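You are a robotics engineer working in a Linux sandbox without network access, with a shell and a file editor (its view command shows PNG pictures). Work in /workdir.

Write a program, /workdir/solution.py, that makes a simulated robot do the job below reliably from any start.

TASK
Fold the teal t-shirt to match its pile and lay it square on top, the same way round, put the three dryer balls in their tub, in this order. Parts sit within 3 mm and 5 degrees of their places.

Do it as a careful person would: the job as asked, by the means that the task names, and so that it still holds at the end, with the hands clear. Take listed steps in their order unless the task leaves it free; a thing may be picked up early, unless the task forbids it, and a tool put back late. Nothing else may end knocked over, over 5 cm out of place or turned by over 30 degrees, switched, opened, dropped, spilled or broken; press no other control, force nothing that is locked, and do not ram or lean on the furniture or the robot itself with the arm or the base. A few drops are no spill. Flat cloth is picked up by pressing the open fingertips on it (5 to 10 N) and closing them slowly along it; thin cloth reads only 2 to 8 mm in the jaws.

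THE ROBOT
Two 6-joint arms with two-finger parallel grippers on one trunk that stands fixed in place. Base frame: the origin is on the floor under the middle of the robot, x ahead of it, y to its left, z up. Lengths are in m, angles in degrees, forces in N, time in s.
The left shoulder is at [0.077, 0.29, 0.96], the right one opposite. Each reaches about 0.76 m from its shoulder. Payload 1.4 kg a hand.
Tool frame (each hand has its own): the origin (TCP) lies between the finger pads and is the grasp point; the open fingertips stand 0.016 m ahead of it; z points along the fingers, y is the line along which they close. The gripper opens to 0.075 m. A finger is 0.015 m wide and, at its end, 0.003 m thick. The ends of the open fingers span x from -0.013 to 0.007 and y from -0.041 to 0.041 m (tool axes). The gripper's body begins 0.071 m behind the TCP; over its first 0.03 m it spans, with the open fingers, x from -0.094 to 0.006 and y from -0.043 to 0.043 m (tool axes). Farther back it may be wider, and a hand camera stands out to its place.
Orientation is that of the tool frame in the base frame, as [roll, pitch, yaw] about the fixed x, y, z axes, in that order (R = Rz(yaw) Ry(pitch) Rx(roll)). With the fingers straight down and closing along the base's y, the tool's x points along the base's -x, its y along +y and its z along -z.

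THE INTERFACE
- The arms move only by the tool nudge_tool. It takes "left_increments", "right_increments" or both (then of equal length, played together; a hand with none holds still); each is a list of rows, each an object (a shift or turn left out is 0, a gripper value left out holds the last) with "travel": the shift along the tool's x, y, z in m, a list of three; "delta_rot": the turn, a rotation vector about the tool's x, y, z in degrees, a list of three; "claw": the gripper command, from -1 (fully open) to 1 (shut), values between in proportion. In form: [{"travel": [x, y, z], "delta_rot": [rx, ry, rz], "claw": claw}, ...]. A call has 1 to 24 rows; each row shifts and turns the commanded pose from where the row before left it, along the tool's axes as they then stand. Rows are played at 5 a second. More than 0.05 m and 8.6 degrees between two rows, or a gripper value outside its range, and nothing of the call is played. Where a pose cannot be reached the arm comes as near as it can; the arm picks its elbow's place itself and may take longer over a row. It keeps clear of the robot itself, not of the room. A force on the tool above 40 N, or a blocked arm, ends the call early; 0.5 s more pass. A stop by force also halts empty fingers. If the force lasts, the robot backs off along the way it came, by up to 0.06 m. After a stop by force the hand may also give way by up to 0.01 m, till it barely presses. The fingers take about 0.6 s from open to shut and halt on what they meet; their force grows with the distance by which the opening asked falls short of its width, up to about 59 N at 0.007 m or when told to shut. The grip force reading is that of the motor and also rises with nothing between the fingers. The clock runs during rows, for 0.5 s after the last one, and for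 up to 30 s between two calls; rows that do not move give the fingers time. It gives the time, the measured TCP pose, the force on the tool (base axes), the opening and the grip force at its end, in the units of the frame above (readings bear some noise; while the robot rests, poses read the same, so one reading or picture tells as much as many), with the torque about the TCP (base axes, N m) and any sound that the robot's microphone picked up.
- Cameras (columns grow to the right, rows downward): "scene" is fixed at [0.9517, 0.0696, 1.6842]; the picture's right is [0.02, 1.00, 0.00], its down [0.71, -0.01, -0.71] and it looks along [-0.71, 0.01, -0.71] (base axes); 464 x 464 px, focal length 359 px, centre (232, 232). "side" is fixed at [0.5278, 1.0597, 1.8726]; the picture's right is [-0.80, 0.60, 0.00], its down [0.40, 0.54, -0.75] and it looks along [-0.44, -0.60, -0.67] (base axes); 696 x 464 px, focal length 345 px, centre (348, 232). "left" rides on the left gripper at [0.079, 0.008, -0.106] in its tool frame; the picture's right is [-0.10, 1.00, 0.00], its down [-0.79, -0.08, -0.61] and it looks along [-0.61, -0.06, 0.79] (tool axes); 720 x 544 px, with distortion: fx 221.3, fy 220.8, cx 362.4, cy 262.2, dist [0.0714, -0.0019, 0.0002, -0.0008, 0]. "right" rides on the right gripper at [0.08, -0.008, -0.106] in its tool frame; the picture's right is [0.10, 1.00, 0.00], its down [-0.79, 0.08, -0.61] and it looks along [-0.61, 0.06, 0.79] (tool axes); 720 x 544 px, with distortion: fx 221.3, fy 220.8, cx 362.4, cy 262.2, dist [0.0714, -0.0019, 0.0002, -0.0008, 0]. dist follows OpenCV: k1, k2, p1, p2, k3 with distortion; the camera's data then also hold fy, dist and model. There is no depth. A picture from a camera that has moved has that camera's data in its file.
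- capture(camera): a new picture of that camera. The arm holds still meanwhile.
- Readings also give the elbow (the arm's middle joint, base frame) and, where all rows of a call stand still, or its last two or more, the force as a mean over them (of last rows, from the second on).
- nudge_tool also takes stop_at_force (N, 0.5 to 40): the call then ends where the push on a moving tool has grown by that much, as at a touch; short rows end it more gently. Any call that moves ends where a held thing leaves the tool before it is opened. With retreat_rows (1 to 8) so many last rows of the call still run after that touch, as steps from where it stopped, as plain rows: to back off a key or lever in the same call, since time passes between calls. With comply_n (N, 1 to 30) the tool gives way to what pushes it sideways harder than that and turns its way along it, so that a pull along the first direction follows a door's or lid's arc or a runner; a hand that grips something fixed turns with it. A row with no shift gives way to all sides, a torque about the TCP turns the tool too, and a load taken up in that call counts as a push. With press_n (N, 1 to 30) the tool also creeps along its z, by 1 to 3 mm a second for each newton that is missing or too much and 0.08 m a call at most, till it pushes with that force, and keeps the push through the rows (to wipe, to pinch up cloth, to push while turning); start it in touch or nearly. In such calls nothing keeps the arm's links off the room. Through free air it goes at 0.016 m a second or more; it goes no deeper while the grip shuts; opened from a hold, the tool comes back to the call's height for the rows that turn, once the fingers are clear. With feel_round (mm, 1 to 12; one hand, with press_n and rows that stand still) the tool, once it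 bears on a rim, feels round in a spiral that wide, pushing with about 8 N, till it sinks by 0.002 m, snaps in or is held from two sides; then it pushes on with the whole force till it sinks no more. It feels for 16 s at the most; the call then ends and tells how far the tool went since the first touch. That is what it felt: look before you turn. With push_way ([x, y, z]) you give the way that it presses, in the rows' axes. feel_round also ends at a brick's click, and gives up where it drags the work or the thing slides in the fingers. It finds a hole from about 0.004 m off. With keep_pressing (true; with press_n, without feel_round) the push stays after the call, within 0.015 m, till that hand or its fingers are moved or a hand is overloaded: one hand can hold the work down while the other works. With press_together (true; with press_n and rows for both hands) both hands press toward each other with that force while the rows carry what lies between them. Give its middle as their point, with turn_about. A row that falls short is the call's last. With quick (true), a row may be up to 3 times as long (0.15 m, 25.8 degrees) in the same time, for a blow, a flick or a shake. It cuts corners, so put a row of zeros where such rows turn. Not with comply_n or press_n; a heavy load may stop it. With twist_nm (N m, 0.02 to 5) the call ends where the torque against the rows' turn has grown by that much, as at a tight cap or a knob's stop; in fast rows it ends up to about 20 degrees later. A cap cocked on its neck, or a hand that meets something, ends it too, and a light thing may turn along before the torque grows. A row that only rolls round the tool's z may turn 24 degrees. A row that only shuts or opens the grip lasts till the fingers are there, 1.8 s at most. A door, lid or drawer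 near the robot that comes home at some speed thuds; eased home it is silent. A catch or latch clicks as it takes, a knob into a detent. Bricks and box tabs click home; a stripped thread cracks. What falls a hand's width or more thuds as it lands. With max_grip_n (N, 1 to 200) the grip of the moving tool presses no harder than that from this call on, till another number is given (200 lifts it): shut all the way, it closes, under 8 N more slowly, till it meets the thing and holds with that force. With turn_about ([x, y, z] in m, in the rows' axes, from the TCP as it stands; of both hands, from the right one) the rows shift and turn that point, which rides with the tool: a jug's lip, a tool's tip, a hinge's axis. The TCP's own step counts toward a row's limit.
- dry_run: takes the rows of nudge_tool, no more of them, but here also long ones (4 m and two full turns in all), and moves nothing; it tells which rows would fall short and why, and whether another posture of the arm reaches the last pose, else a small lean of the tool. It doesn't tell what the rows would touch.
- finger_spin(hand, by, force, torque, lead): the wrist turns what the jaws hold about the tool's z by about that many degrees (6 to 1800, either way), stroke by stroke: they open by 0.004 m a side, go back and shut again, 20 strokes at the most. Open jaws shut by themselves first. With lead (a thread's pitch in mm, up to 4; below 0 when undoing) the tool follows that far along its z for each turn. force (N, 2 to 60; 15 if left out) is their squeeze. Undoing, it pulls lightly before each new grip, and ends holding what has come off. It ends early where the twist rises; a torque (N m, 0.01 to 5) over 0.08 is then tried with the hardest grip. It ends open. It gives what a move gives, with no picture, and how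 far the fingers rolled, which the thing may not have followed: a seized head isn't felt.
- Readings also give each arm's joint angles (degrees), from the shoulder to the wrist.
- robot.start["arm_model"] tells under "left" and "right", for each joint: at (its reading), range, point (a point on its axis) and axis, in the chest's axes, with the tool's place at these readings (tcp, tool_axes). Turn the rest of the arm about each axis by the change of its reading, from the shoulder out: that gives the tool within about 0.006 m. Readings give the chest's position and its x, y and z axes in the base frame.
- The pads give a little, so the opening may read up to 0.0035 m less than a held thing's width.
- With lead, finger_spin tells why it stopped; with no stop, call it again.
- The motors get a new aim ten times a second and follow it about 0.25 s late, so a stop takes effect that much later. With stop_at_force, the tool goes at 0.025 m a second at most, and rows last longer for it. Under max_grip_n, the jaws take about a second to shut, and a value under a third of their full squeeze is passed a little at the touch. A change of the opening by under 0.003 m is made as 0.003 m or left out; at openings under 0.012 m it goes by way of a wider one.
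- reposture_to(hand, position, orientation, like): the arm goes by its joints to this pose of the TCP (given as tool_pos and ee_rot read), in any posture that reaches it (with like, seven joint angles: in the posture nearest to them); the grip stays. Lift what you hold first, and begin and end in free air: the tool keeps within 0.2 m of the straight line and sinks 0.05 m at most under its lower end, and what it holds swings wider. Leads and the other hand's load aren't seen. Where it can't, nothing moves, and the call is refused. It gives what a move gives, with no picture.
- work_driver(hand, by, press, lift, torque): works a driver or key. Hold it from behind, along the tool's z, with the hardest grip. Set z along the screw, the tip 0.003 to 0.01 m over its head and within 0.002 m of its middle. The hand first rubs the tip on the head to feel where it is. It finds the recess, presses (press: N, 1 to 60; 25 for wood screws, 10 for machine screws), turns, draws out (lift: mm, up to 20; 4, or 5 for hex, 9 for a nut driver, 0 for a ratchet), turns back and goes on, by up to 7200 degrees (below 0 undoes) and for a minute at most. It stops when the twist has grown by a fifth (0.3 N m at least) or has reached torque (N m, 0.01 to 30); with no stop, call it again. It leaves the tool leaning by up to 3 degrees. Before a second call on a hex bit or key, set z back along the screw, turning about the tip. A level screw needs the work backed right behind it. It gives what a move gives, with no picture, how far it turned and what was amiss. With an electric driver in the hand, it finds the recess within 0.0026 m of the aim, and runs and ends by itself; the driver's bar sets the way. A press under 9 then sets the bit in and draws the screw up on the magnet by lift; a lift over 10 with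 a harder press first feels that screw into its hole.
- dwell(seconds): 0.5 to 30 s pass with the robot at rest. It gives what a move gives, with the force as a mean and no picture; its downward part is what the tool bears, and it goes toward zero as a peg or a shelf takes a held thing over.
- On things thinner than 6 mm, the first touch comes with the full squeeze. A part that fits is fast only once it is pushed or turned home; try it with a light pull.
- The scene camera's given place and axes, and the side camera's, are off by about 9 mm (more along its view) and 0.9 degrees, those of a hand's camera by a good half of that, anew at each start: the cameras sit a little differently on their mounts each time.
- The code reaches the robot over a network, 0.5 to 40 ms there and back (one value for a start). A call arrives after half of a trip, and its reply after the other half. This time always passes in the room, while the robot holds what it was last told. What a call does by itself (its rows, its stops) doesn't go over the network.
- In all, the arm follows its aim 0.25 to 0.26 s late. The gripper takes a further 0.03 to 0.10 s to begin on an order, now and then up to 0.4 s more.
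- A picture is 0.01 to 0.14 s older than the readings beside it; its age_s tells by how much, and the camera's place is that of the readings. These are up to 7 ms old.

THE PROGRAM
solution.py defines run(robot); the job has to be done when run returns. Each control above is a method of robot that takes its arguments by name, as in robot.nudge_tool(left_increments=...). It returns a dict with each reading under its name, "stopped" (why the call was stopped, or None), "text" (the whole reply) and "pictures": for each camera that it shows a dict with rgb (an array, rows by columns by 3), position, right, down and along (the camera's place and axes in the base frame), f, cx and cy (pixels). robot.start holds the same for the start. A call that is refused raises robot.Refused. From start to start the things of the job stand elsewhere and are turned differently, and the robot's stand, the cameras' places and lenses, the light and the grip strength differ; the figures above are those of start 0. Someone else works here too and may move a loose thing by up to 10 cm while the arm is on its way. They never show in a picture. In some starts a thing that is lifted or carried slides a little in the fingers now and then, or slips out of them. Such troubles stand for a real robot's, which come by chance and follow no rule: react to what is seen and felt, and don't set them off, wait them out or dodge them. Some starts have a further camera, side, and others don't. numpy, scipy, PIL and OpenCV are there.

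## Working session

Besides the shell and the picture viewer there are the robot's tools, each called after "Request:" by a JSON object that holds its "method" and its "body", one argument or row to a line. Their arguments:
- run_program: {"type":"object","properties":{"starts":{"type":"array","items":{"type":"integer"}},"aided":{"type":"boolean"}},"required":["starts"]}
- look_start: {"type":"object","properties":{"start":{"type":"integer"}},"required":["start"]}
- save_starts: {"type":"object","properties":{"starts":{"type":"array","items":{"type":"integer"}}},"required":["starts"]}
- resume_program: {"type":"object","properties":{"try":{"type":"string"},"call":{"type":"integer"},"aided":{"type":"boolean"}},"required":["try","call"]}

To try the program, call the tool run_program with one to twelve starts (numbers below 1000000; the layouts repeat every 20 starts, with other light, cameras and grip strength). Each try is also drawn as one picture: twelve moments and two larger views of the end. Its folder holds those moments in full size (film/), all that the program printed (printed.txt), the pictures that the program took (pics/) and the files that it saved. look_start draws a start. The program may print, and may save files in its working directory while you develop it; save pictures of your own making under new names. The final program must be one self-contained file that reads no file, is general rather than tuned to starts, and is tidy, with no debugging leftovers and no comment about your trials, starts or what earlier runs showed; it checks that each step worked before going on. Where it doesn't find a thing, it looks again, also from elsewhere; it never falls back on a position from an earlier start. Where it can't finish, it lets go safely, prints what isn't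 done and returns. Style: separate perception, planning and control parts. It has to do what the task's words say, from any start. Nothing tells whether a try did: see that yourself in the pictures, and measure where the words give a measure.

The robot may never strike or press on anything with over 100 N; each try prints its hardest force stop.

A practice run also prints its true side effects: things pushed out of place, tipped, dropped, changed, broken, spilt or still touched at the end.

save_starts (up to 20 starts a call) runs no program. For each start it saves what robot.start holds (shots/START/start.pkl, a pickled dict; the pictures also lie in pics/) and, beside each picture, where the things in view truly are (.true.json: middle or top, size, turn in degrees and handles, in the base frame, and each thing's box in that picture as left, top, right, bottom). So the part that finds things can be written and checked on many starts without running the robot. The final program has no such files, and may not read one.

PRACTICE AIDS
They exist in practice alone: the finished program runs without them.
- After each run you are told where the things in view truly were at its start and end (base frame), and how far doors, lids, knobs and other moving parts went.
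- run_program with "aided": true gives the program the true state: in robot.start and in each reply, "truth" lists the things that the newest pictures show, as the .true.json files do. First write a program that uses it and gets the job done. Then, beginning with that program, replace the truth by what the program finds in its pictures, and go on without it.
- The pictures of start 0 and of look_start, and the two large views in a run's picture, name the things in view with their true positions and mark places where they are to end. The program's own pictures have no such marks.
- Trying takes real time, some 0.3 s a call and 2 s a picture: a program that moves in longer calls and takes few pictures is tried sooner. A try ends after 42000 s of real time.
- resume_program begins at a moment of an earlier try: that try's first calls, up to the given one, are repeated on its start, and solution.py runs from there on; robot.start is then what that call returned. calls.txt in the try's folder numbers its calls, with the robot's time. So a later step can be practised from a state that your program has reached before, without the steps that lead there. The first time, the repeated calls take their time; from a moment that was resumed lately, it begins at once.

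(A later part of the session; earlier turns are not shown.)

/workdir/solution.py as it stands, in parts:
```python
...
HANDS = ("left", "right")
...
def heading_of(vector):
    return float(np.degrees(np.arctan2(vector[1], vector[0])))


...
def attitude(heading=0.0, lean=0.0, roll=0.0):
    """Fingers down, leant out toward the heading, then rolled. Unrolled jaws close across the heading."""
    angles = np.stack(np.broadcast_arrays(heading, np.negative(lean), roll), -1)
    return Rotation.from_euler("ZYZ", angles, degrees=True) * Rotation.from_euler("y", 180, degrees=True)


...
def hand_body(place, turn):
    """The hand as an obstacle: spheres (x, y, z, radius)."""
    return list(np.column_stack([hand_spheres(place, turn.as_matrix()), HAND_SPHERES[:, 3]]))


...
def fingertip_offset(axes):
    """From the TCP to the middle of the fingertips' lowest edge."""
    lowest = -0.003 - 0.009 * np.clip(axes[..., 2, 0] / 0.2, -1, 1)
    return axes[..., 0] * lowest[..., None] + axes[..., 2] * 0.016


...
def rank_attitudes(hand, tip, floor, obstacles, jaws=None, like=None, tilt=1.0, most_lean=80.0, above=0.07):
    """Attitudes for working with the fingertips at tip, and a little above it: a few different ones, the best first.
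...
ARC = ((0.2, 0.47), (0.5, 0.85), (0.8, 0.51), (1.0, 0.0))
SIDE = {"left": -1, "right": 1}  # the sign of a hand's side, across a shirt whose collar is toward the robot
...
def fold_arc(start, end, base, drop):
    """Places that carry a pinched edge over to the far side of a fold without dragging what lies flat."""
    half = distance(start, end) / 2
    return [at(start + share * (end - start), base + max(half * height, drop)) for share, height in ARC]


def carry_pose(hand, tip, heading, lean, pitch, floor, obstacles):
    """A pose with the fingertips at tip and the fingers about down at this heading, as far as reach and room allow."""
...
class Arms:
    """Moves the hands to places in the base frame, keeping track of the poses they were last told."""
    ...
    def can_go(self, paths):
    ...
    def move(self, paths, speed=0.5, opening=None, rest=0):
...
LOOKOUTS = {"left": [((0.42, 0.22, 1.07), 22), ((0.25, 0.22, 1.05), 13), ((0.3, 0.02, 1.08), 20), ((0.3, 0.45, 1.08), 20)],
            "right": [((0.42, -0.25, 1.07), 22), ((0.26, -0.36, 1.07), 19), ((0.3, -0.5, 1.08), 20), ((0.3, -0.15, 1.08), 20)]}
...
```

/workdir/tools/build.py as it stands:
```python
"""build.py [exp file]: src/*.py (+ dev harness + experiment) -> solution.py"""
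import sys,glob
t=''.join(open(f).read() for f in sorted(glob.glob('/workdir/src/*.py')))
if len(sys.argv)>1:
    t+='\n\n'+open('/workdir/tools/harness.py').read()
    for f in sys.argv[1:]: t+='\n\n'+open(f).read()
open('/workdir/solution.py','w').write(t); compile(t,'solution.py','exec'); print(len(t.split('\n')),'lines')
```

```bash
cd /workdir && cat src/50_handling.py
```

```text
# ======================================================================================
# Control: looking about
# ======================================================================================

# Poses (place, lean) from which a hand's camera shows its side of the table: the usual two, then two more.
LOOKOUTS = {"left": [((0.42, 0.22, 1.07), 22), ((0.25, 0.22, 1.05), 13), ((0.3, 0.02, 1.08), 20), ((0.3, 0.45, 1.08), 20)],
            "right": [((0.42, -0.25, 1.07), 22), ((0.26, -0.36, 1.07), 19), ((0.3, -0.5, 1.08), 20), ((0.3, -0.15, 1.08), 20)]}
PARKING = {"left": ((0.3, 0.48, 1.05), 15), "right": LOOKOUTS["right"][1]}
FINGER_LENGTH = 0.016


class Scout:
    """Looks about, and keeps what is known of the table and of the things that stand on it."""

    def __init__(self, robot, arms):
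        self.arms, self.eyes = arms, Eyes(robot, arms)
        self.start_views = {hand: View(robot.start["pictures"][hand], arms.place(hand), arms.turn(hand), arms.opening(hand))
                            for hand in HANDS}
        self.table = self.pile = self.tub = None
        self.shirt = None  # the latest sighting, as long as no hand has gone for the shirt
        self.balls = []

    def go(self, hand, place, lean):
        """Take an empty hand up and to a pose high over the table."""
        arms = self.arms
        if self.table and arms.tip(hand)[2] < self.table.height + 0.1:
            arms.rise([hand], 0.11)
        if distance(arms.aim[hand][0], place) > 0.005:
            arms.swing_to(hand, place, attitude(0, lean), FULL_OPENING)

    def make_way(self, hand):
        """Park the other hand; this one first, if it is the farther over on the wrong side."""
        other = OTHER[hand]
        if self.arms.place(hand)[1] * SIDE[hand] > max(self.arms.place(other)[1] * SIDE[other], 0.1):
            self.go(hand, *PARKING[hand])
        self.go(other, *PARKING[other])

    def find(self, hand, finder):
        """What finder makes of a hand's views from its usual lookouts or, failing that, from more of them; else None."""
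        self.make_way(hand)
        views, found = [], None
        for lookout in LOOKOUTS[hand]:
            self.go(hand, *lookout)
            views.append(self.eyes.look(hand))
            found = finder(views) if len(views) > 1 else None
            if found:
                break
        return found or None

    def calibrate(self):
        views = {hand: [self.start_views[hand]] for hand in HANDS}
        for index in (0, 1):
            self.arms.move({hand: [(LOOKOUTS[hand][index][0], attitude(0, LOOKOUTS[hand][index][1]))] for hand in HANDS},
                           0.7, FULL_OPENING)
            for hand in HANDS:
                views[hand].append(self.eyes.shoot(hand))
        for hand in HANDS:
            self.eyes.calibrate(hand, views[hand])
        return views["left"][1:], views["right"][1:]

    def survey(self):
        """Put the cameras right, and find the table, the pile, the balls and the tub."""
        left, right = self.calibrate()
        height = find_table_height(left + right)
        table = find_table(left + right, height) or self.find("right", lambda views: find_table(left + views, height))
        pile = find_pile(right, height + 0.03) or self.find("right", lambda views: find_pile(views, height + 0.03))
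        if table is None or pile is None:
            raise Trouble("the table with the balls, or the pile, is not in sight")
        rgb, seen = from_above(left, WORK_AREA, height)
        bare = places_of(WORK_AREA, morph(WORK_AREA, is_wood(rgb) & seen, cv2.MORPH_ERODE, 0.07))
        spot = bare[np.linalg.norm(bare - (table.near + 0.18, table.left - 0.15), axis=1).argmin()]
        heights = self.feel_heights({"left": at(spot, height), "right": at(pile.middle, pile.height)})
        self.table = find_table(left + right + list(self.start_views.values()), heights["left"]) or table
        self.pile = find_pile(right, heights["right"]) or pile
        self.balls, self.tub = find_balls(right, self.table.height + BALL_HEIGHT), find_tub(right, self.table)

    def feel_heights(self, places):
        """Lower the fingers onto surfaces that are about at these places; gives the surfaces' heights."""
        arms, heights = self.arms, {}
        arms.move({hand: [(place + (0, 0, 0.12), attitude(bearing(hand, place), 8)), place + (0, 0, 0.04)]
                   for hand, place in places.items()}, (0.5, 0.15), opening=0.02, rest=1)
        sag = {hand: arms.lag(hand)[2] for hand in places}
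        for _ in range(12):
            arms.move({hand: [arms.aim[hand][0] - (0, 0, 0.007)] for hand in places if hand not in heights}, 0.035)
            heights.update({hand: arms.place(hand)[2] - FINGER_LENGTH for hand in places
                            if hand not in heights and arms.lag(hand)[2] - sag[hand] > 0.007})
            if len(heights) == len(places):
                break
        arms.rise(places, 0.12)
        if len(heights) < len(places):
            raise Trouble("there is no surface where one was seen")
        return heights

    def shirt_in(self, views, thickness=0.004):
        """The largest teal thing on the table to the left of the pile; None if there is none."""
        beside_pile = WORK_AREA.points(0)[..., 1] > self.pile.corners(0.03)[:, 1].max()
        cloths = find_cloths(views, self.table.height + thickness, within=self.table.cells(WORK_AREA) & beside_pile)
        return cloths[0] if cloths else None

    def sight_shirt(self, thickness=0.004):
        self.shirt = self.shirt or self.find("left", lambda views: self.shirt_in(views, thickness))
        return self.shirt

    def look_at_shirt(self, thickness=0.004):
        if self.sight_shirt(thickness) is None:
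            raise Trouble("the shirt is not in sight")
        return self.shirt

    def look_at_pile(self):
        pile = self.find("right", lambda views: find_pile(views, self.pile.height))
        if pile is None:
            raise Trouble("the pile is not in sight")
        self.pile = pile
        return pile

    def close_up(self, view, cloth, place, reach):
        """The part of a sighting of the shirt that lies around a place, as a closer view shows it; None if it does not."""
        grid = Grid(place - reach, place + reach)
        within = cloth.grid.value(cloth.seen, grid.points(0))
        return next(iter(find_cloths([view], cloth.height, grid, 0.0005, within)), None)

    def shift_at(self, view, cloth, grip):
        """How far from its place in a sighting a grip shows in a closer view."""
        close = self.close_up(view, cloth, grip.edge, 0.12)
        if close is not None:
            around = np.linalg.norm(close.grid.points(0)[..., :2] - grip.edge, axis=-1) < 0.065
            shift, misfit = find_shift(cloth, close, around, 0.024)
            if misfit < 0.22:
                return grip.inward * (shift @ grip.inward) if grip.straight else shift
        raise Trouble("the shirt is no longer where it was seen")

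    def floor_at(self, place):
        return self.pile.height if self.pile.outside(place) < 0.03 else self.table.height

    def obstacles(self):
        return ball_spheres(self.balls) + (rim_spheres(self.tub) if self.tub else [])


# ======================================================================================
# Control: handling cloth
# ======================================================================================

HOVER, PRESS_FORCE = 0.07, 8.0
LEAST_HOLD = 0.0008
TENSION = 0.005  # by which the hands are told farther apart than the taut cloth lets them go
LAY_OVERHANG = 0.025  # by which the edge of a laid shirt comes to lie beyond the fingertips


class Handler:
    """The ways in which the hands take, carry and lay cloth."""

    def __init__(self, arms, scout):
        self.arms, self.scout = arms, scout
        self.holding, self.pressing = set(), False

    def holds(self, hand):
        return self.arms.opening(hand) > LEAST_HOLD

    def headings(self):
        return {hand: self.arms.heading(hand) for hand in self.holding}

    def span(self):
        return distance(self.arms.tip("left")[:2], self.arms.tip("right")[:2])

    def over(self, grip, turn, height):
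        """The TCP's place when the fingertips stand this high over a grip."""
        middle = grip.middle(self.scout.table, turn)
        return at(middle, self.scout.floor_at(middle) + height) - fingertip_offset(turn.as_matrix())

    def choose_grip(self, hand, grips, others=()):
        """The first of these grips that a hand can get at from where it is, and its attitude there; else None."""
        obstacles = self.scout.obstacles() + list(others)
        if OTHER[hand] in self.holding:
            obstacles += hand_body(*self.arms.aim[OTHER[hand]])
        for grip in grips:
            middle = grip.middle(self.scout.table)
            floor = self.scout.floor_at(middle)
            for turn in rank_attitudes(hand, at(middle, floor), floor, obstacles, heading_of(grip.inward), grip.like,
                                       most_lean=PINCH_LEAN):
                if self.arms.can_go({hand: [(self.over(grip, turn, height), turn) for height in (0.15, HOVER, -0.03)]}):
                    return grip, turn
        return None

    def approach(self, choices):
        """Bring each hand over the first of its grips that it can get at; gives these grips and the attitudes."""
        chosen, bodies, self.scout.shirt = {}, [], None
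        for hand, grips in choices.items():
            if OTHER[hand] not in self.holding | set(chosen):
                self.scout.make_way(hand)
            chosen[hand] = self.choose_grip(hand, grips, bodies)
            if chosen[hand] is None:
                raise OutOfReach(f"the {hand} hand cannot get at the shirt")
            grip, turn = chosen[hand]
            self.arms.move({hand: [(self.over(grip, turn, height), turn) for height in (0.15, HOVER)]}, (0.6, 0.3), grip.opening)
            bodies = hand_body(self.over(grip, turn, 0), turn)
        return chosen

    def press(self, poses):
        """Bring the open fingertips down to poses on a surface, and press them on it."""
        arms = self.arms
        resting = {hand: arms.push(hand) for hand in poses}
        depths = {hand: max(PRESS_FORCE * give_at(hand, place) - 0.004, 0.003) for hand, (place, _) in poses.items()}
        arms.move({hand: [(place + (0, 0, 0.018), turn), place - (0, 0, 0.003), place - (0, 0, depths[hand]) - creep_at(hand, place)]
                   for hand, (place, turn) in poses.items()}, (0.14, 0.036, 0.075))
        for _ in range(2):
            missing = {hand: PRESS_FORCE - arms.push(hand) + resting[hand] for hand in poses}
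            paths = {hand: [arms.aim[hand][0] - (0, 0, min(missing[hand] * give_at(hand, place), 0.014))]
                     for hand, (place, _) in poses.items() if missing[hand] > 2}
            if paths:
                arms.move(paths, 0.075)

    def pinch(self, choices, cloth):
        """Take the cloth with each hand at one of its grips; gives the places of this sighting that the hands then hold."""
        arms, chosen = self.arms, self.approach(choices)
        held, empty = {}, list(chosen)
        for deeper in (0.0, 0.008, 0.016):
            shifts, poses = {}, {}
            for hand in empty:
                view, (grip, turn) = self.scout.eyes.look(hand), chosen[hand]
                shifts[hand], turn = self.scout.shift_at(view, cloth, grip), levelled(turn, view.turn)
                chosen[hand] = grip, turn
                poses[hand] = self.over(replace(grip, edge=grip.edge + shifts[hand], bite=grip.bite + deeper), turn, 0), turn
            self.press(poses)
            self.holding, self.pressing = self.holding | set(empty), True
            arms.grip(empty, 0.0)
            held.update({hand: arms.tip(hand)[:2] - shifts[hand] for hand in empty})
            empty = [hand for hand in empty if not self.holds(hand)]
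            if not empty:
                return held
            self.holding -= set(empty)
            arms.rise(empty, 0.06)
            arms.move({hand: [self.over(*chosen[hand], HOVER)] for hand in empty}, 0.2, chosen[empty[0]][0].opening)
        raise Trouble(f"the {empty[0]} hand gets no cloth between its fingers")

    def draw(self, place, way, length):
        """Press the left hand's open fingertips on the cloth at a place, and draw the cloth along the table."""
        arms = self.arms
        grip, turn = self.approach({"left": [Grip(place, left_of(way), bite=PINCH_OPENING / 2)]})["left"]
        self.press({"left": (self.over(grip, turn, 0), turn)})
        arms.move({"left": [arms.aim["left"][0] + at(length * way, 0)]}, 0.05)
        arms.move({"left": [arms.place("left") + (0, 0, height) for height in (0.02, 0.12)]}, (0.15, 0.4))

    def carry(self, routes, speeds, headings, lean=0.0, pitches=0.0):
        """Take the holding hands along the first route that they can go: stations, each a place for every hand's fingertips."""
        scout, arms = self.scout, self.arms
        for stations in routes:
            try:
                paths = {hand: [carry_pose(hand, station[hand], headings[hand], lean, pitch, scout.floor_at(station[hand]),
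                                           scout.obstacles())
                                for station, pitch in zip(stations, np.broadcast_to(pitches, len(stations)))]
                         for hand in stations[0]}
            except Trouble:
                continue
            paces = list(np.broadcast_to(speeds, len(stations)))
            if self.pressing:
                paths = {hand: [arms.place(hand) + (0, 0, 0.005)] + path for hand, path in paths.items()}
                paces.insert(0, 0.2)
            if arms.can_go(paths):
                self.pressing = False
                arms.move(paths, paces)
                if not all(self.holds(hand) for hand in self.holding):
                    raise Trouble("the shirt has slipped out of a hand")
                return stations
        raise Trouble("the hands cannot carry the shirt that way")

    def let_go(self, hands=HANDS, sweep=None):
        """Open the holding hands and lift them clear, after a sweep that strokes the pinched edge flat if one is given."""
        arms, hands = self.arms, [hand for hand in hands if hand in self.holding]
        self.holding, self.pressing = self.holding - set(hands), False
        if hands:
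            with suppress(Trouble):
                arms.grip(hands, 0.03)
                if sweep is not None:
                    arms.move({hand: [arms.aim[hand][0] + at(sweep, 0)] for hand in hands}, 0.08)
                elif min(arms.turn(hand).apply([0, 0, -1])[2] for hand in hands) < np.cos(np.radians(20)):
                    arms.move({hand: [arms.aim[hand][0] + arms.turn(hand).apply([0, 0, -0.04])] for hand in hands}, 0.2)
            arms.rise(hands, 0.13)

    def put_down(self):
        """Lower whatever the hands still hold onto the free part of the table, and let go."""
        arms, table, self.scout.shirt = self.arms, self.scout.table, None
        with suppress(Trouble):
            for hand in [hand for hand in self.holding if not self.holds(hand)]:
                self.holding.remove(hand)
                self.scout.go(hand, *PARKING[hand])
            tips = {hand: arms.tip(hand) for hand in self.holding}
            middle = np.mean(list(tips.values()) or [at(table.board, 0)], axis=0)
            if middle[2] > table.height + 0.12:
                spot = np.array([table.near + 0.17, table.right + (0.28 if "left" in tips else 0.19)])
                highs = table.height + np.array([0.55, 0.45, 0.35]) if middle[1] < table.right + 0.12 else [middle[2]]
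                self.carry(([{hand: place + tip - middle for hand, tip in tips.items()}
                             for place in (at(middle, high), at(spot, high), at(spot, table.height + 0.09))] for high in highs),
                           0.3, self.headings())
        self.let_go()

    def trail_out(self):
        """Hang the shirt from the left hand and draw it out along the table, which leaves its lowest tip at the far end."""
        table, start = self.scout.table, self.arms.tip("left")
        first, last = np.array([table.near + 0.12, table.right + 0.02]), np.array([table.near + 0.19, table.left - 0.06])
        path = [at((start[:2] + first) / 2, table.height + 0.45), at(first, table.height + 0.6),
                at(last - (0, 0.04), table.height + 0.06), at(last, table.height + 0.02)]
        self.carry([[{"left": place} for place in path]], (0.45, 0.45, 0.3, 0.15), self.headings())

    def draw_taut(self, middle, way, span, widest, step, headings, lean=0.0):
        """Draw the hands apart, about a middle and square to a way, until the cloth between them is taut; gives their span."""
        while span < widest:
            span += step
            self.carry([[pair_places(middle[:2], span, way, middle[2])]], 0.1, headings, lean)
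            if span - self.span() > 0.014:
                return self.span()
        return span

    def take_end(self, cloth, box, bite):
        """Lift the near end of a narrow shirt a little, taut between the hands.

        Gives the place in this sighting that is midway between them, the place where they took it, and their span."""
        grips, way = end_grips(cloth, box, bite), box.way * np.sign(box.way[0])
        edges = np.array([grip.edge for grip, in grips.values()])
        held = np.mean(list(self.pinch(grips, cloth).values()), axis=0)
        crept = (held - edges.mean(0)) @ left_of(way) * left_of(way)
        middle, span = (self.arms.tip("left") + self.arms.tip("right"))[:2] / 2 - crept, np.ptp(edges @ left_of(way))
        span = self.draw_taut(at(middle, self.scout.table.height + 0.045), way, span - 0.004, span + 0.03, 0.012, self.headings(), END_LEAN)
        return held - crept, middle, span + TENSION

    def hang(self, laying):
        """Lift the shirt clear with both hands and draw it taut; gives the hands' span and their headings."""
        table, arms, span = self.scout.table, self.arms, self.span()
        swing = 90 - heading_of(arms.tip("left") - arms.tip("right"))
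        headings = {hand: heading + swing for hand, heading in self.headings().items()}
        middle = np.array([table.near + 0.14, table.right + max(laying.side, 0.31), table.height + laying.depth + 0.06])
        self.carry([[{hand: arms.tip(hand) + (0, 0, 0.09) for hand in HANDS}]], 0.2, self.headings())
        self.carry([[pair_places(middle[:2], span, AHEAD, middle[2])]], 0.4, headings)
        return self.draw_taut(middle, AHEAD, span, laying.widest, 0.02, headings), headings

    def lay_out(self, laying):
        """Hang the shirt from both hands, then lay it on the table by drawing it away from the robot."""
        (span, headings), table, depth = self.hang(laying), self.scout.table, laying.depth

        def station(ahead, height):
            return pair_places(np.array([table.near + ahead, table.right + laying.side]), span, AHEAD, table.height + height)

        starts = (-0.035, -0.025, -0.015, 0.0, 0.03)
        first = self.carry(([station(start, depth + 0.04)] for start in starts), 0.15, headings)[0]
        start = first["left"][0] - table.near
        last = self.carry(([station(start + laying.slide, depth - 0.04), station(end - 0.04, 0.07), station(end, 0.02)]
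                           for end in laying.end - np.array([0, 0.015, 0.03])), (0.2, 0.24, 0.12), headings)[-1]
        self.let_go()
        return Lay((last["left"] + last["right"])[:2] / 2 + LAY_OVERHANG * AHEAD, span, -AHEAD)
```

```bash
cd /workdir && cat src/32_plans.py && cat src/40_control.py
```

```text
# ======================================================================================
# Planning: where to take hold of the shirt, and where to carry it
# ======================================================================================

PINCH_OPENING, PINCH_LEAN = 0.044, 39.0
CORNER_ROOM, LEAST_SPAN = 0.015, 0.152  # of the grips at an end of the narrow shirt: from its sides, and from each other
END_LEAN = 24.0  # of the hands at these grips, away from each other
SHOULDER_BITE, FOLD_BITE = 0.028, 0.03
EASY_REACH = 0.595  # from a shoulder, within which the fingers stand steep enough to pinch well
ARC = ((0.2, 0.47), (0.5, 0.85), (0.8, 0.51), (1.0, 0.0))  # shares of a fold's stroke, and heights in half strokes
HALF_ARC = ((0.13, 0.36), (0.32, 0.68), (0.47, 0.82), (0.56, 0.8))
SIDE = {"left": -1, "right": 1}  # the sign of a hand's side, across a shirt whose collar is toward the robot


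@dataclass
class Grip:
    """A pinch at the cloth's outline: one finger goes on the cloth, a bite inward from the edge."""
    edge: np.ndarray
    inward: np.ndarray
    bite: float = 0.026
    like: Rotation = None
    straight: bool = False  # whether the edge runs on to both sides, so that only its distance can be seen
    opening: float = PINCH_OPENING

    def middle(self, table, turn=None):
        """The place midway between the open fingers, both of which must come down on the table."""
        jaws = self.inward if turn is None else unit(turn.apply([0, 1, 0])[:2])
        middle = self.edge + self.bite * self.inward - jaws * np.sign(jaws @ self.inward) * self.opening / 2
        margin = np.abs(jaws) * self.opening / 2 + 0.017
        return np.array([max(middle[0], table.near + margin[0]), min(middle[1], table.left - margin[1])])


def grip_near(cloth, place, **options):
    """A grip at the point of the outline nearest to a place."""
    rim, places = cloth.rim, cloth.places
    edge = rim[np.linalg.norm(rim - place, axis=1).argmin()]
    return Grip(edge, unit(places[np.linalg.norm(places - edge, axis=1) < 0.04].mean(0) - edge), **options)


def grip_at_tip(cloth, place, outward, radius=0.06, **options):
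    """A grip at the point that sticks out farthest along outward, near a place."""
    rim = cloth.rim
    apart = np.linalg.norm(rim - place, axis=1)
    rim = rim[apart < max(radius, apart.min() + 0.02)]
    height = rim @ unit(outward)
    return grip_near(cloth, rim[height > height.max() - 0.004].mean(0), **options)


def grip_along(cloth, place, outward, **options):
    """A grip where the line from a place along outward last leaves the cloth."""
    offsets = cloth.rim - place
    edge = cloth.rim[(offsets @ outward - 10 * (np.abs(offsets @ left_of(outward)) - 0.002).clip(0)).argmax()]
    return Grip(edge, -outward, **options)


def grips_at_tips(cloth, place, count):
    """Grips at points that stick out far from a place, well apart, the farthest first."""
    rim, grips = cloth.rim, []
    while len(rim) and len(grips) < count:
        tip = rim[np.linalg.norm(rim - place, axis=1).argmax()]
        grips.append(grip_at_tip(cloth, tip, tip - place, 0.02))
        rim = rim[np.linalg.norm(rim - tip, axis=1) > 0.05]
    return grips


def grip_at_corner(cloth, spread, corner):
    return grip_at_tip(cloth, spread.place(corner), spread.way_at(corner, (np.sign(corner[0]), -1)))


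def hem_grips(cloth, body, side):
    """Grips at one side of the shirt, a little above its hem corner; the lowest in easy reach first."""
    outward = side * left_of(body.way)
    corner = grip_at_tip(cloth, body.place(-body.length / 2, side * HEM[0]), outward - body.way, 0.12).edge
    grips = [grip_along(cloth, body.place(body.local(corner)[0] + up, 0), outward, bite=0.024) for up in np.arange(0.036, 0.12, 0.008)]
    return sorted(grips, key=lambda grip: max(distance(grip.edge, SHOULDER["left"][:2]), EASY_REACH))


@dataclass
class Laying:
    """How the shirt is hung and laid from one kind of hold."""
    depth: float  # to which it hangs
    widest: float  # that the hands are drawn apart
    side: float  # where they go, left of the board
    end: float  # where they end, beyond the table's near edge
    slide: float  # how far they move on while its low end comes down; with none, that end dips below the table's edge


BY_TIPS = Laying(0.36, 0.56, 0.34, 0.355, 0.09)
BY_SLEEVES = Laying(0.41, 0.39, 0.31, 0.455, 0.09)
BY_HEM = Laying(0.47, 0.335, 0.26, 0.4, 0.0)


def holds_for(cloth, spread):
    """Grips by hand from which a laid shirt will hang more open, each with its laying, the best first."""
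    def at_shoulder(across):
        point = shoulder_line(across)
        return point, grip_near(cloth, spread.place(point), bite=0.022), 0.01

    def at_sleeve_tip(side):
        point = np.array(SLEEVE_TIP) * (side, 1)
        return point, grip_at_tip(cloth, spread.place(point), spread.way_at(point, (side, 0.2)), 0.04), 0.0

    corners = [(point, grip_at_corner(cloth, spread, point), 0.04) for point in HEM_CORNERS]
    pairs = [(corners, BY_HEM)]
    pairs += [((at_shoulder(-across), at_shoulder(across)),
               replace(BY_SLEEVES, depth=shoulder_line(across)[1] + 0.01, widest=2 * across + 0.01))
              for across in (0.19, 0.16, 0.22, 0.13)]
    pairs += [((corner, at_sleeve_tip(-np.sign(corner[0][0]))), BY_TIPS) for corner in corners]
    for pair, laying in pairs if spread.overlap > 0.68 else []:
        grips = sorted((grip for _, grip, _ in pair), key=lambda grip: -grip.edge[1])
        if grips[0].edge[1] - grips[1].edge[1] > 0.1 and all(
                spread.clearance(point) > least and distance(grip.edge, spread.place(point)) < 0.07 for point, grip, least in pair):
            yield {hand: [grip] for hand, grip in zip(HANDS, grips)}, laying


def wearers_right(cloth):
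    """The side, across an open body, that is on the wearer's right. The left hand must hold it to lay the shirt front down."""
    return 1 if cloth.shows_print else -1


def grips_to_start_over(cloth, spread):
    """Grips for the left hand at the wearer's right hem corner if the body lies open, else at the tip that the right hand held."""
    if not spread.lies_open():
        return [grip_at_tip(cloth, spread.lay.middle - (0, spread.lay.span / 2), (0.3, -1.0))]
    body, side = spread.outline(), wearers_right(cloth)
    corner = max(HEM_CORNERS, key=lambda corner: side * body.local(spread.place(corner))[1])
    return [grip_at_corner(cloth, spread, corner)] + hem_grips(cloth, body, side)


def sleeve_grip(cloth, body, side):
    """A grip at the end of a sleeve, the jaws across the shirt."""
    outward = side * left_of(body.way)
    tip = body.place(SLEEVE_TIP[1] - body.length / 2, side * SLEEVE_TIP[0])
    return replace(grip_at_tip(cloth, tip, outward + 0.15 * body.way, 0.12), inward=-outward)


def end_grips(cloth, box, bite):
    """Grips, by hand, beside the corners at the near end of a narrow shirt, the hands back to back."""
    box = replace(box, way=box.way * np.sign(box.way[0]))
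    along, across = box.local(cloth.places).T
    right, left = np.quantile(across[np.abs(along + box.length / 2 - 0.055) < 0.02], [0.005, 0.995])
    span = max(left - right - 2 * CORNER_ROOM, LEAST_SPAN)
    return {hand: [grip_along(cloth, box.place(0, (left + right - SIDE[hand] * span) / 2), -box.way, bite=bite, straight=True,
                              opening=bite + 0.016, like=attitude(heading_of(box.way) + 85 * SIDE[hand], END_LEAN))]
            for hand in HANDS}


def levelled(told, seen):
    """The attitude to tell a hand so that its jaws stand level, when it was told one attitude and is seen in another."""
    jaws = seen.apply([0, 1, 0])
    return Rotation.from_rotvec(-np.clip(np.arcsin(jaws[2]), -0.11, 0.11) * unit(np.cross(jaws, [0, 0, 1]))) * told


def give_at(hand, place):
    """About how far an arm gives way upward for each newton that it presses with at this place."""
    return np.interp(distance(place[:2], SHOULDER[hand][:2]), (0.22, 0.3, 0.38, 0.45, 0.62), (0.0007, 0.0013, 0.0023, 0.003, 0.0045))


def creep_at(hand, place):
    """About how the fingertips slide outward when a stretched arm presses at this place."""
    out = place[:2] - SHOULDER[hand][:2]
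    return at(unit(out) * np.interp(np.linalg.norm(out), (0.43, 0.53, 0.57, 0.65), (0.0, 0.009, 0.018, 0.024)), 0.0)


def fold_stroke(reach, line):
    """How far an edge that lies this far from the middle line must be carried for its fold to lie on a line nearer to it."""
    return 2 * (reach - line) - 0.012


def fold_arc(start, end, base, drop, arc=ARC):
    """Places that carry a pinched edge over to the far side of a fold without dragging what lies flat."""
    half = distance(start, end) / 2
    return [at(start + share * (end - start), base + max(half * height, drop)) for share, height in arc]


def carry_pose(hand, tip, heading, lean, pitch, floor, obstacles):
    """A pose with the fingertips at tip and the fingers about down at this heading, as far as reach and room allow."""
    out = bearing(hand, tip)
    wish = Rotation.from_euler("y", -pitch, degrees=True) * attitude(out + np.clip(wrap(heading - out), -95, 95), lean)
    place = tip - fingertip_offset(wish.as_matrix())
    for _ in range(2):
        turn = lean_into_reach(hand, place[None], Rotation.concatenate([wish]))[0]
        place = tip - fingertip_offset(turn.as_matrix())
    if room_for(place, turn.as_matrix(), floor, obstacles) > 0.012:
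        return place, wish
    for turn in rank_attitudes(hand, tip, floor, obstacles, like=turn, tilt=90, above=0.03):
        return tip - fingertip_offset(turn.as_matrix()), turn
    raise Trouble(f"the {hand} hand has no room at {tip.round(2)}")


def pair_places(middle, span, way, height):
    """Places of both hands, span apart and square to a way, the left hand on its left."""
    return {hand: at(middle - SIDE[hand] * left_of(way) * span / 2, height) for hand in HANDS}


# ======================================================================================
# Planning: the balls
# ======================================================================================

def ball_spheres(balls):
    return [np.r_[ball, BALL_RADIUS] for ball in balls]


def rim_spheres(tub):
    corners = tub.corners(-0.01)
    return [np.r_[place, tub.height - 0.012, 0.012] for first, second in zip(corners, np.roll(corners, 1, axis=0))
            for place in np.linspace(first, second, 5, endpoint=False)]


def free_spots(tub, inside):
    """Places over the tub at which to let a ball go, those clear of the balls in it and near the robot first."""
    spread = tub.width / 2 - BALL_RADIUS - 0.014
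    spots = [tub.place(along, across) for along in (-spread, 0, spread) for across in (-spread, spread, 0)]
    return sorted(spots, key=lambda spot: -min([distance(spot, ball[:2]) for ball in inside] + [2.2 * BALL_RADIUS]))


# ======================================================================================
# Control: the arms and their fingers
# ======================================================================================

FULL_OPENING = 0.075
MOST_ROWS = 24


def claw_for(opening):
    return float(np.clip(1 - 2 * opening / FULL_OPENING, -1, 1))


class Arms:
    """Moves the hands to places in the base frame, keeping track of the poses they were last told."""

    def __init__(self, robot):
        self.robot = robot
        self.reading = robot.start
        self.aim, self.wish = {}, {}
        self.settled = True
        self.aim_where_they_are(HANDS)

    def place(self, hand):
        return np.array(self.reading[f"{hand}_tool_pos"], float)

    def turn(self, hand):
        return Rotation.from_euler("xyz", self.reading[f"{hand}_ee_rot"], degrees=True)

    def tip(self, hand):
        return self.place(hand) + fingertip_offset(self.turn(hand).as_matrix())

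    def heading(self, hand):
        return heading_of(self.turn(hand).apply([0, 1, 0])) - 90

    def opening(self, hand):
        return self.reading[f"{hand}_gripper_width"]

    def push(self, hand):
        """The upward force on a hand, its joints' friction included."""
        return self.reading[f"{hand}_force"][2]

    def lag(self, hand):
        """How far the hand stands off the place it was told."""
        return self.place(hand) - self.aim[hand][0]

    def aim_where_they_are(self, hands):
        for hand in hands:
            self.aim[hand], self.wish[hand] = (self.place(hand), self.turn(hand)), self.turn(hand)

    def plan(self, paths, speed):
        """Poses, one a row, for paths of places or of (place, attitude); a place alone keeps the attitude."""
        full = {}
        for hand, path in paths.items():
            full[hand], wish = [], self.wish[hand]
            for point in path:
                place, wish = point if isinstance(point, tuple) else (point, wish)
                full[hand].append((np.array(place, float), wish))
        legs = len(next(iter(full.values())))
        poses, quick = plan_rows({hand: (*self.aim[hand], self.wish[hand]) for hand in paths}, full,
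                                 np.broadcast_to(speed, legs))
        if gap_between_hands({**self.aim, **poses}).min() < min(0.003, gap_between_hands(self.aim) - 0.003):
            raise Trouble("the hands would meet")
        return poses, {hand: path[-1][1] for hand, path in full.items()}, quick

    def can_go(self, paths):
        try:
            poses, rows = self.plan(paths, 0.3)[0], {}
            for hand, (places, turns) in poses.items():
                some = np.unique(np.linspace(0, len(places) - 1, MOST_ROWS).round().astype(int))
                rows[f"{hand}_increments"] = rows_through(self.aim[hand], places[some], turns[some])
            return "fall short" not in self.robot.dry_run(**rows)["text"]
        except (Trouble, self.robot.Refused):
            return False

    def move(self, paths, speed=0.5, opening=None, rest=0):
        poses, wishes, quick = self.plan(paths, speed)
        rows = {hand: rows_through(self.aim[hand], *poses[hand]) for hand in poses}
        count = len(next(iter(rows.values())))
        for hand in rows:
            if opening is not None:
                rows[hand][0]["claw"] = claw_for(opening)
            rows[hand] += [{"travel": [0.0, 0.0, 0.0]}] * rest
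        for first in range(0, count + rest, MOST_ROWS):
            self.send({hand: rows[hand][first:first + MOST_ROWS] for hand in rows}, **({"quick": True} if quick else {}))
            last = min(first + MOST_ROWS, count) - 1
            for hand, (places, turns) in poses.items():
                self.aim[hand] = places[last], turns[last]
        self.wish.update(wishes)

    def rise(self, hands, height):
        """Lift hands straight up; if the planner finds no way, as far as they will go."""
        try:
            self.move({hand: [self.aim[hand][0] + (0, 0, min(0.03, height / 2)), self.aim[hand][0] + (0, 0, height)]
                       for hand in hands}, (0.15, 0.45))
        except Trouble:
            for hand in hands:
                back = 0.15 * unit(SHOULDER[hand] - self.place(hand)) * (1, 1, 0)
                with suppress(Trouble):
                    self.send({hand: [{"travel": self.aim[hand][1].inv().apply((back + (0, 0, 1)) * height / 5).tolist()}] * 5})
                self.aim_where_they_are([hand])

    def swing_to(self, hand, place, turn, opening):
        """Take an empty hand to a pose in free air; by its joints if it cannot go straight."""
        try:
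            self.move({hand: [(place, turn)]}, 0.7, opening)
        except Trouble:
            self.call(self.robot.reposture_to, [hand], hand=hand, position=[float(value) for value in place],
                      orientation=turn.as_euler("xyz", degrees=True).tolist(), like=self.robot.start[f"{hand}_joint angles"])
            self.aim[hand], self.wish[hand] = (np.array(place, float), turn), turn
            self.grip([hand], opening)

    def grip(self, hands, opening, **options):
        self.send({hand: [{"claw": claw_for(opening)}] for hand in hands}, **options)

    def settle(self):
        if not self.settled:
            self.reading, self.settled = self.robot.dwell(seconds=0.5), True

    def send(self, rows, **options):
        self.call(self.robot.nudge_tool, rows, **{f"{hand}_increments": rows[hand] for hand in rows}, **options)

    def call(self, control, hands, **arguments):
        try:
            self.reading, self.settled = control(**arguments), False
        except self.robot.Refused as refusal:
            raise Trouble(f"a move was refused: {refusal}") from refusal
        if self.reading["stopped"] or "out of reach" in self.reading["text"]:
            self.aim_where_they_are(hands)
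            raise Trouble(self.reading["stopped"] or "a hand fell short of its aim")
```

```bash
cd /workdir && cat exp/c2.py && cat tools/harness.py
```

```text
_run=run
VARIANTS=globals().get('VARIANTS',lambda n:{})
def rnd(x):
    if isinstance(x,dict): return {k:rnd(v) for k,v in x.items()}
    if isinstance(x,Box): return 'Box(%s hd %.1f L %.3f W %.3f)'%(rnd(x.middle),heading_of(x.way),x.length,x.width)
    if isinstance(x,Spread): return 'Spread(ov %.3f dbl %d o %s hd %.0f shr %.2f)'%(x.overlap,x.doubled,rnd(x.origin),x.heading,x.shrink)
    if isinstance(x,(list,tuple)): return [rnd(v) for v in x]
    if isinstance(x,(np.ndarray,float,np.floating)): return np.round(np.asarray(x,float),3).tolist()
    return x
def run(robot):
    global print; import builtins; print=builtins.print
    bot=Logged(robot,globals().get('MINUTES',100)); G=globals(); saved=[]; say=print
    def patch(owner,name,new):
        d=owner if isinstance(owner,dict) else None; old=d[name] if d is not None else getattr(owner,name); saved.append((owner,name,old))
        d.__setitem__(name,new) if d is not None else setattr(owner,name,new); return old
    def shirt():
        t=bot.thing('teal t-shirt') if bot.truth else None
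        return t and ((np.array(t[0]['own_corners']+[t[0]['neck']])*1000).round().astype(int).tolist(),t[0].get('top_z'))
    def spy(owner,name,before=None,after=None):
        def new(*a,**k):
            if before: before(*a)
            r=old(*a,**k)
            if after: after(r,*a)
            return r
        new.__name__=name; old=patch(owner,name,new)
    def shots(*a):
        for c in ('scene','side'):
            if c in bot.start['pictures']: bot.capture(camera=c)
    V=VARIANTS(bot.number); bot.note('variant',V)
    for k,v in V.items(): patch(G,k,v)
    print=lambda *a:bot.note('PRINT',*a); jobs=[]
    for n in ('open_up','fetch','spread_out','measure','fold_sides','draw_clear','fold_across','stack','check_stack'):
        spy(ShirtJob,n,lambda s,n=n:(jobs.append(s),bot.note('==',n,'min %.0f'%((time.time()-bot.t0)/60),shirt())))
    spy(Scout,'survey',None,lambda r,s:bot.note(rnd(list(vars(s.table).values())),rnd(s.pile),s.pile.height,rnd(s.tub),bot.truth and bot.thing('folded teal t-shirt')[-1:]))
    spy(Scout,'shift_at',None,lambda r,s,v,c,g:bot.note('  closer',rnd(g.edge),(r*1000).round().tolist(),'slant %.1f lean %.0f'%(np.degrees(np.arcsin(v.turn.apply([0,1,0])[2])),np.degrees(np.arccos(min(1,-v.turn.apply([0,0,1])[2]))))))
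    spy(Handler,'press',None,lambda r,s,p:bot.note('  pressed',[(h,round(s.arms.push(h),1),rnd(s.arms.lag(h)),rnd(s.arms.tip(h)[2])) for h in p]))
    spy(Handler,'pinch',None,lambda r,s,*a:bot.note('  held',rnd(r),[(s.arms.opening(h),round(np.degrees(np.arccos(min(1,-s.arms.turn(h).apply([0,0,1])[2])))),round(s.arms.heading(h))) for h in r],shirt()))
    spy(Handler,'carry',None,lambda r,s,*a:(len(a)>3 and a[3]>20 and len(r)>1 and shots()) or bot.note('  carried',[rnd(list(q.values())) for q in r[:2]+r[2:][-1:]],'at',[rnd(s.arms.tip(h)) for h in r[0]],[s.arms.opening(h) for h in r[0]],shirt()))
    spy(Handler,'hang',None,lambda r,s,l:(shots(),bot.note('  hung',rnd(list(vars(l).values())),rnd(r),shirt())))
    spy(Handler,'let_go',lambda s,*a:s.holding and shots(),lambda r,s,*a:bot.note('  let go',shirt()))
    spy(Handler,'draw',None,lambda r,s,*a:bot.note('  drawn',rnd(a),rnd(s.arms.tip('left')),shirt()))
    spy(ShirtJob,'follow_body',None,lambda r,s:bot.note('  body',rnd(s.body),'shoulders',rnd([shoulder_edge(r,s.body,k) for k in (1,-1)]),'hems',rnd([hem_edge(r,s.body,k) for k in (1,-1)])))
    spy(G,'find_spread',None,lambda r,c,*a:bot.note('  spread',rnd(r),'print %.1f'%(c.printed.sum()*0.04)))
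    spy(G,'find_fold',None,lambda r,*a:bot.note('  fold edge',rnd(r)))
    spy(G,'find_strip',None,lambda r,c,b:bot.note('  strip',rnd(r),'match %.2f'%c.match(r)))
    spy(G,'hem_grips',None,lambda r,c,b,side:bot.note('  hem grip',side,rnd(r[0].edge),'up %.3f'%(b.local(r[0].edge)[0]-b.length/2+length_of(c,b))))
    for n in ('fold_sleeve','fold_whole_side','fold_corner'): spy(ShirtJob,n,lambda s,c,*a,n=n:bot.note('  --',n,rnd(a)))
    spy(Handler,'take_end',None,lambda r,s,*a:bot.note('  took',rnd(r),'span',rnd(s.span())))
    spy(G,'end_grips',lambda c,b,*a:bot.note('  box',rnd(b),'match %.2f length %.3f'%(c.match(b),length_of(c,b))))
    spy(G,'find_body',None,lambda r,c,f:bot.note('  first body',rnd(r),'length %.3f'%length_of(c,r)))
    spy(Scout,'look_at_pile',None,lambda r,s:(shots(),bot.note('  pile',rnd(r))))
    spy(BallJob,'run',lambda s:(shots(),bot.note('== balls',bot.truth and bot.thing('teal t-shirt'))),lambda r,s:bot.note('missing',r))
    spy(BallJob,'look',None,lambda r,s:bot.note('  balls',rnd(r),rnd(s.scout.tub),bot.truth and [t['centre'] for t in bot.thing('dryer ball')]))
    try:
        try: _run(bot)
        except Late:
            bot.note('LATE'); say('late')
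    except BaseException: bot.note(traceback.format_exc()); say('failed')
    finally:
        print=say
        for owner,name,old in saved[::-1]: owner.__setitem__(name,old) if isinstance(owner,dict) else setattr(owner,name,old)
    print('min %.0f'%((time.time()-bot.t0)/60))
import os, sys, time, pickle, traceback
class Late(BaseException): pass
class Logged:
    "records every call in log.pkl"
    def __init__(s,robot,minutes=None):
        s.robot=robot; s.start=robot.start; s.Refused=robot.Refused; s.n=0; s.t0=time.time(); s.minutes=minutes
        s.truth=robot.start.get('truth'); s.now=robot.start.get('t',0); s.f=open('log.pkl','wb'); s.txt=open('notes.txt','w')
        tag=os.path.basename(os.getcwd()); s.number=int(tag.split('start')[1].split('_')[0]) if 'start' in tag else 0
        s.dump({'name':'start',**{a:b for a,b in robot.start.items() if a!='pictures'}})
    def dump(s,e): pickle.dump(e,s.f); s.f.flush()
    def note(s,*a): s.txt.write(' '.join(map(str,(f'{s.n} t={s.now:.0f}',*a)))+'\n'); s.txt.flush()
    def thing(s,name): return [t for t in s.truth if t['name']==name]
    def __getattr__(s,name):
        def call(**k):
            if s.minutes and time.time()-s.t0>60*s.minutes: s.minutes=None; raise Late()
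            t=time.time(); r=getattr(s.robot,name)(**k); s.n+=1
            e={a:b for a,b in r.items() if a!='pictures'}; f=sys._getframe(1); st=[]
            while f and len(st)<8: st.append(f.f_code.co_name); f=f.f_back
            e.update(name=name,args=k,real=time.time()-t,n=s.n,stack=st[::-1])
            if name=='capture': e['cam']={a:b for a,b in r['pictures'][k['camera']].items() if a!='rgb'}
            if r.get('truth'): s.truth=r['truth']
            s.now=r.get('t',s.now); s.dump(e); return r
        return call
```

```bash
cd /workdir && cat > exp/p3.py <<'E'
def run(robot):
    arms=Arms(robot); out=[]
    arms.move({h:[(LOOKOUTS[h][1][0],attitude(0,LOOKOUTS[h][1][1]))] for h in HANDS},0.7)
    arms.move({'left':[((0.3,0.35,1.0),attitude(0,10))],'right':[((0.3,0.03,1.0),attitude(40,15))]},0.7)
    for x in (0.25,0.28):
        for y in (0.16,0.19,0.22):
            try:
                P={}; bodies=[]; L=[]
                for h in HANDS:
                    tip=np.array([x,y-SIDE[h]*0.08,0.74])
                    t=rank_attitudes(h,tip,0.74,bodies,0.0,attitude(85*SIDE[h],24),most_lean=39)[0]
                    p=tip-fingertip_offset(t.as_matrix()); bodies=hand_body(p,t); hd=heading_of(t.apply([0,1,0]))-90
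                    P[h]=[(p+(0,0,0.15),t),(p-(0,0,0.02),t)]+[carry_pose(h,np.array([a,tip[1],0.74+z]),hd,24,0,0.74,[]) for a,z in ((x,0.045),(0.185,0.15),(0.23,0.09),(0.315,0.065),(0.48,0.065),(0.55,0.052),(0.57,0.03))]
                    L.append(round(np.degrees(np.arccos(-t.apply([0,0,1])[2]))))
                out.append((x,y,L,[int(arms.can_go({h:P[h][:k] for h in HANDS})) for k in (2,4,9)]))
            except Exception as e: out.append((x,y,str(e)))
    for y in (0.19,):
        for e in (0.605,0.62):
            try: out.append((y,e,arms.can_go({h:[carry_pose(h,np.array([a,y-SIDE[h]*0.165,z]),-45*SIDE[h],0,0,0.74,[]) for a,z in ((0.36,1.27),(0.187,1.25),(0.187,1.17),(e-0.04,0.81),(e,0.76))] for h in HANDS})))
            except Exception as ex: out.append((y,e,str(ex)))
    for y in (0.17,0.19,0.21):
        try:
            P={}; bodies=[]; L=[]
            for h,tip,arc,stroke in (('left',np.array([0.6,y-0.16,0.74]),ARC,0.11),('right',np.array([0.33,y-0.29,0.74]),HALF_ARC+ARC[2:],0.36)):
                t=rank_attitudes(h,tip,0.74,bodies,90.0,None,most_lean=39)[0]
                p=tip-fingertip_offset(t.as_matrix()); bodies=hand_body(p,t); hd=heading_of(t.apply([0,1,0]))-90
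                P[h]=[(p+(0,0,0.15),t),(p-(0,0,0.02),t)]+[carry_pose(h,q,hd,0,0,0.74,[]) for q in fold_arc(tip[:2],tip[:2]+(0,stroke),0.74,0.024,arc)]
                L.append((round(np.degrees(np.arccos(-t.apply([0,0,1])[2]))),round(hd)))
            out.append((y,L,[int(arms.can_go({h:P[h][:k] for h in HANDS})) for k in (2,6)],int(arms.can_go({'right':P['right']}))))
        except Exception as e: out.append((y,str(e)))
    print(out)
E
python tools/build.py exp/p3.py && tail -3 solution.py
```

```text
1992 lines
            out.append((y,L,[int(arms.can_go({h:P[h][:k] for h in HANDS})) for k in (2,6)],int(arms.can_go({'right':P['right']}))))
        except Exception as e: out.append((y,str(e)))
    print(out)
```

Request:
{"method": "run_program", "body": {
  "starts": [0],
  "aided": true
}}

```text
start 0: the program ran to its end; ended at 5 s after 29 calls; force stops 0; side effects: none; picture: runs/017_start0/film.png
truly, at the start (base frame, m): teal t-shirt middle [0.421, 0.2, 0.775], its own corners (two of the hem, then the upper outer ends) [[0.502, 0.195, 0.742], [0.426, 0.177, 0.741], [0.404, 0.298, 0.741], [0.482, 0.127, 0.743]], the middle of its top edge [0.33, 0.253, 0.741], 17% lying open; dryer ball middle [0.55, -0.11, 0.773], turned -90.0 degrees; dryer ball middle [0.535, -0.19, 0.773], turned -50.0 degrees; dryer ball middle [0.47, -0.13, 0.773], turned -10.0 degrees; folded teal t-shirt middle [0.414, -0.381, 0.771], turned -84.0 degrees; folded teal t-shirt middle [0.428, -0.383, 0.75], turned -86.0 degrees
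truly, at the end (base frame, m): teal t-shirt middle [0.421, 0.2, 0.775], its own corners (two of the hem, then the upper outer ends) [[0.502, 0.195, 0.742], [0.426, 0.177, 0.741], [0.404, 0.298, 0.741], [0.482, 0.127, 0.743]], the middle of its top edge [0.33, 0.253, 0.741], 17% lying open; dryer ball middle [0.55, -0.11, 0.773], turned -90.0 degrees; dryer ball middle [0.535, -0.19, 0.773], turned -50.0 degrees; dryer ball middle [0.47, -0.13, 0.773], turned -10.0 degrees; dryer ball board middle [0.59, -0.15, 0.744], turned -90.0 degrees
[(0.25, 0.16, [24, 24], [1, 1, 1]), (0.25, 0.19, [24, 24], [1, 1, 1]), (0.25, 0.22, [24, 24], [1, 1, 1]), (0.28, 0.16, [24, 24], [1, 1, 1]), (0.28, 0.19, [24, 24], [1, 1, 1]), (0.28, 0.22, [24, 24], [1, 1, 1]), (0.19, 0.605, 'the left hand cannot reach [0.18 0.35 1.27]'), (0.19, 0.62, 'the left hand cannot reach [0.18 0.35 1.27]'), (0.17, [(36, -7), (0, 0)], [1, 0], 1), (0.19, [(33, -7), (0, 0)], [1, 0], 1), (0.21, [(33, 0), (0, 0)], [1, 0], 1)]
```

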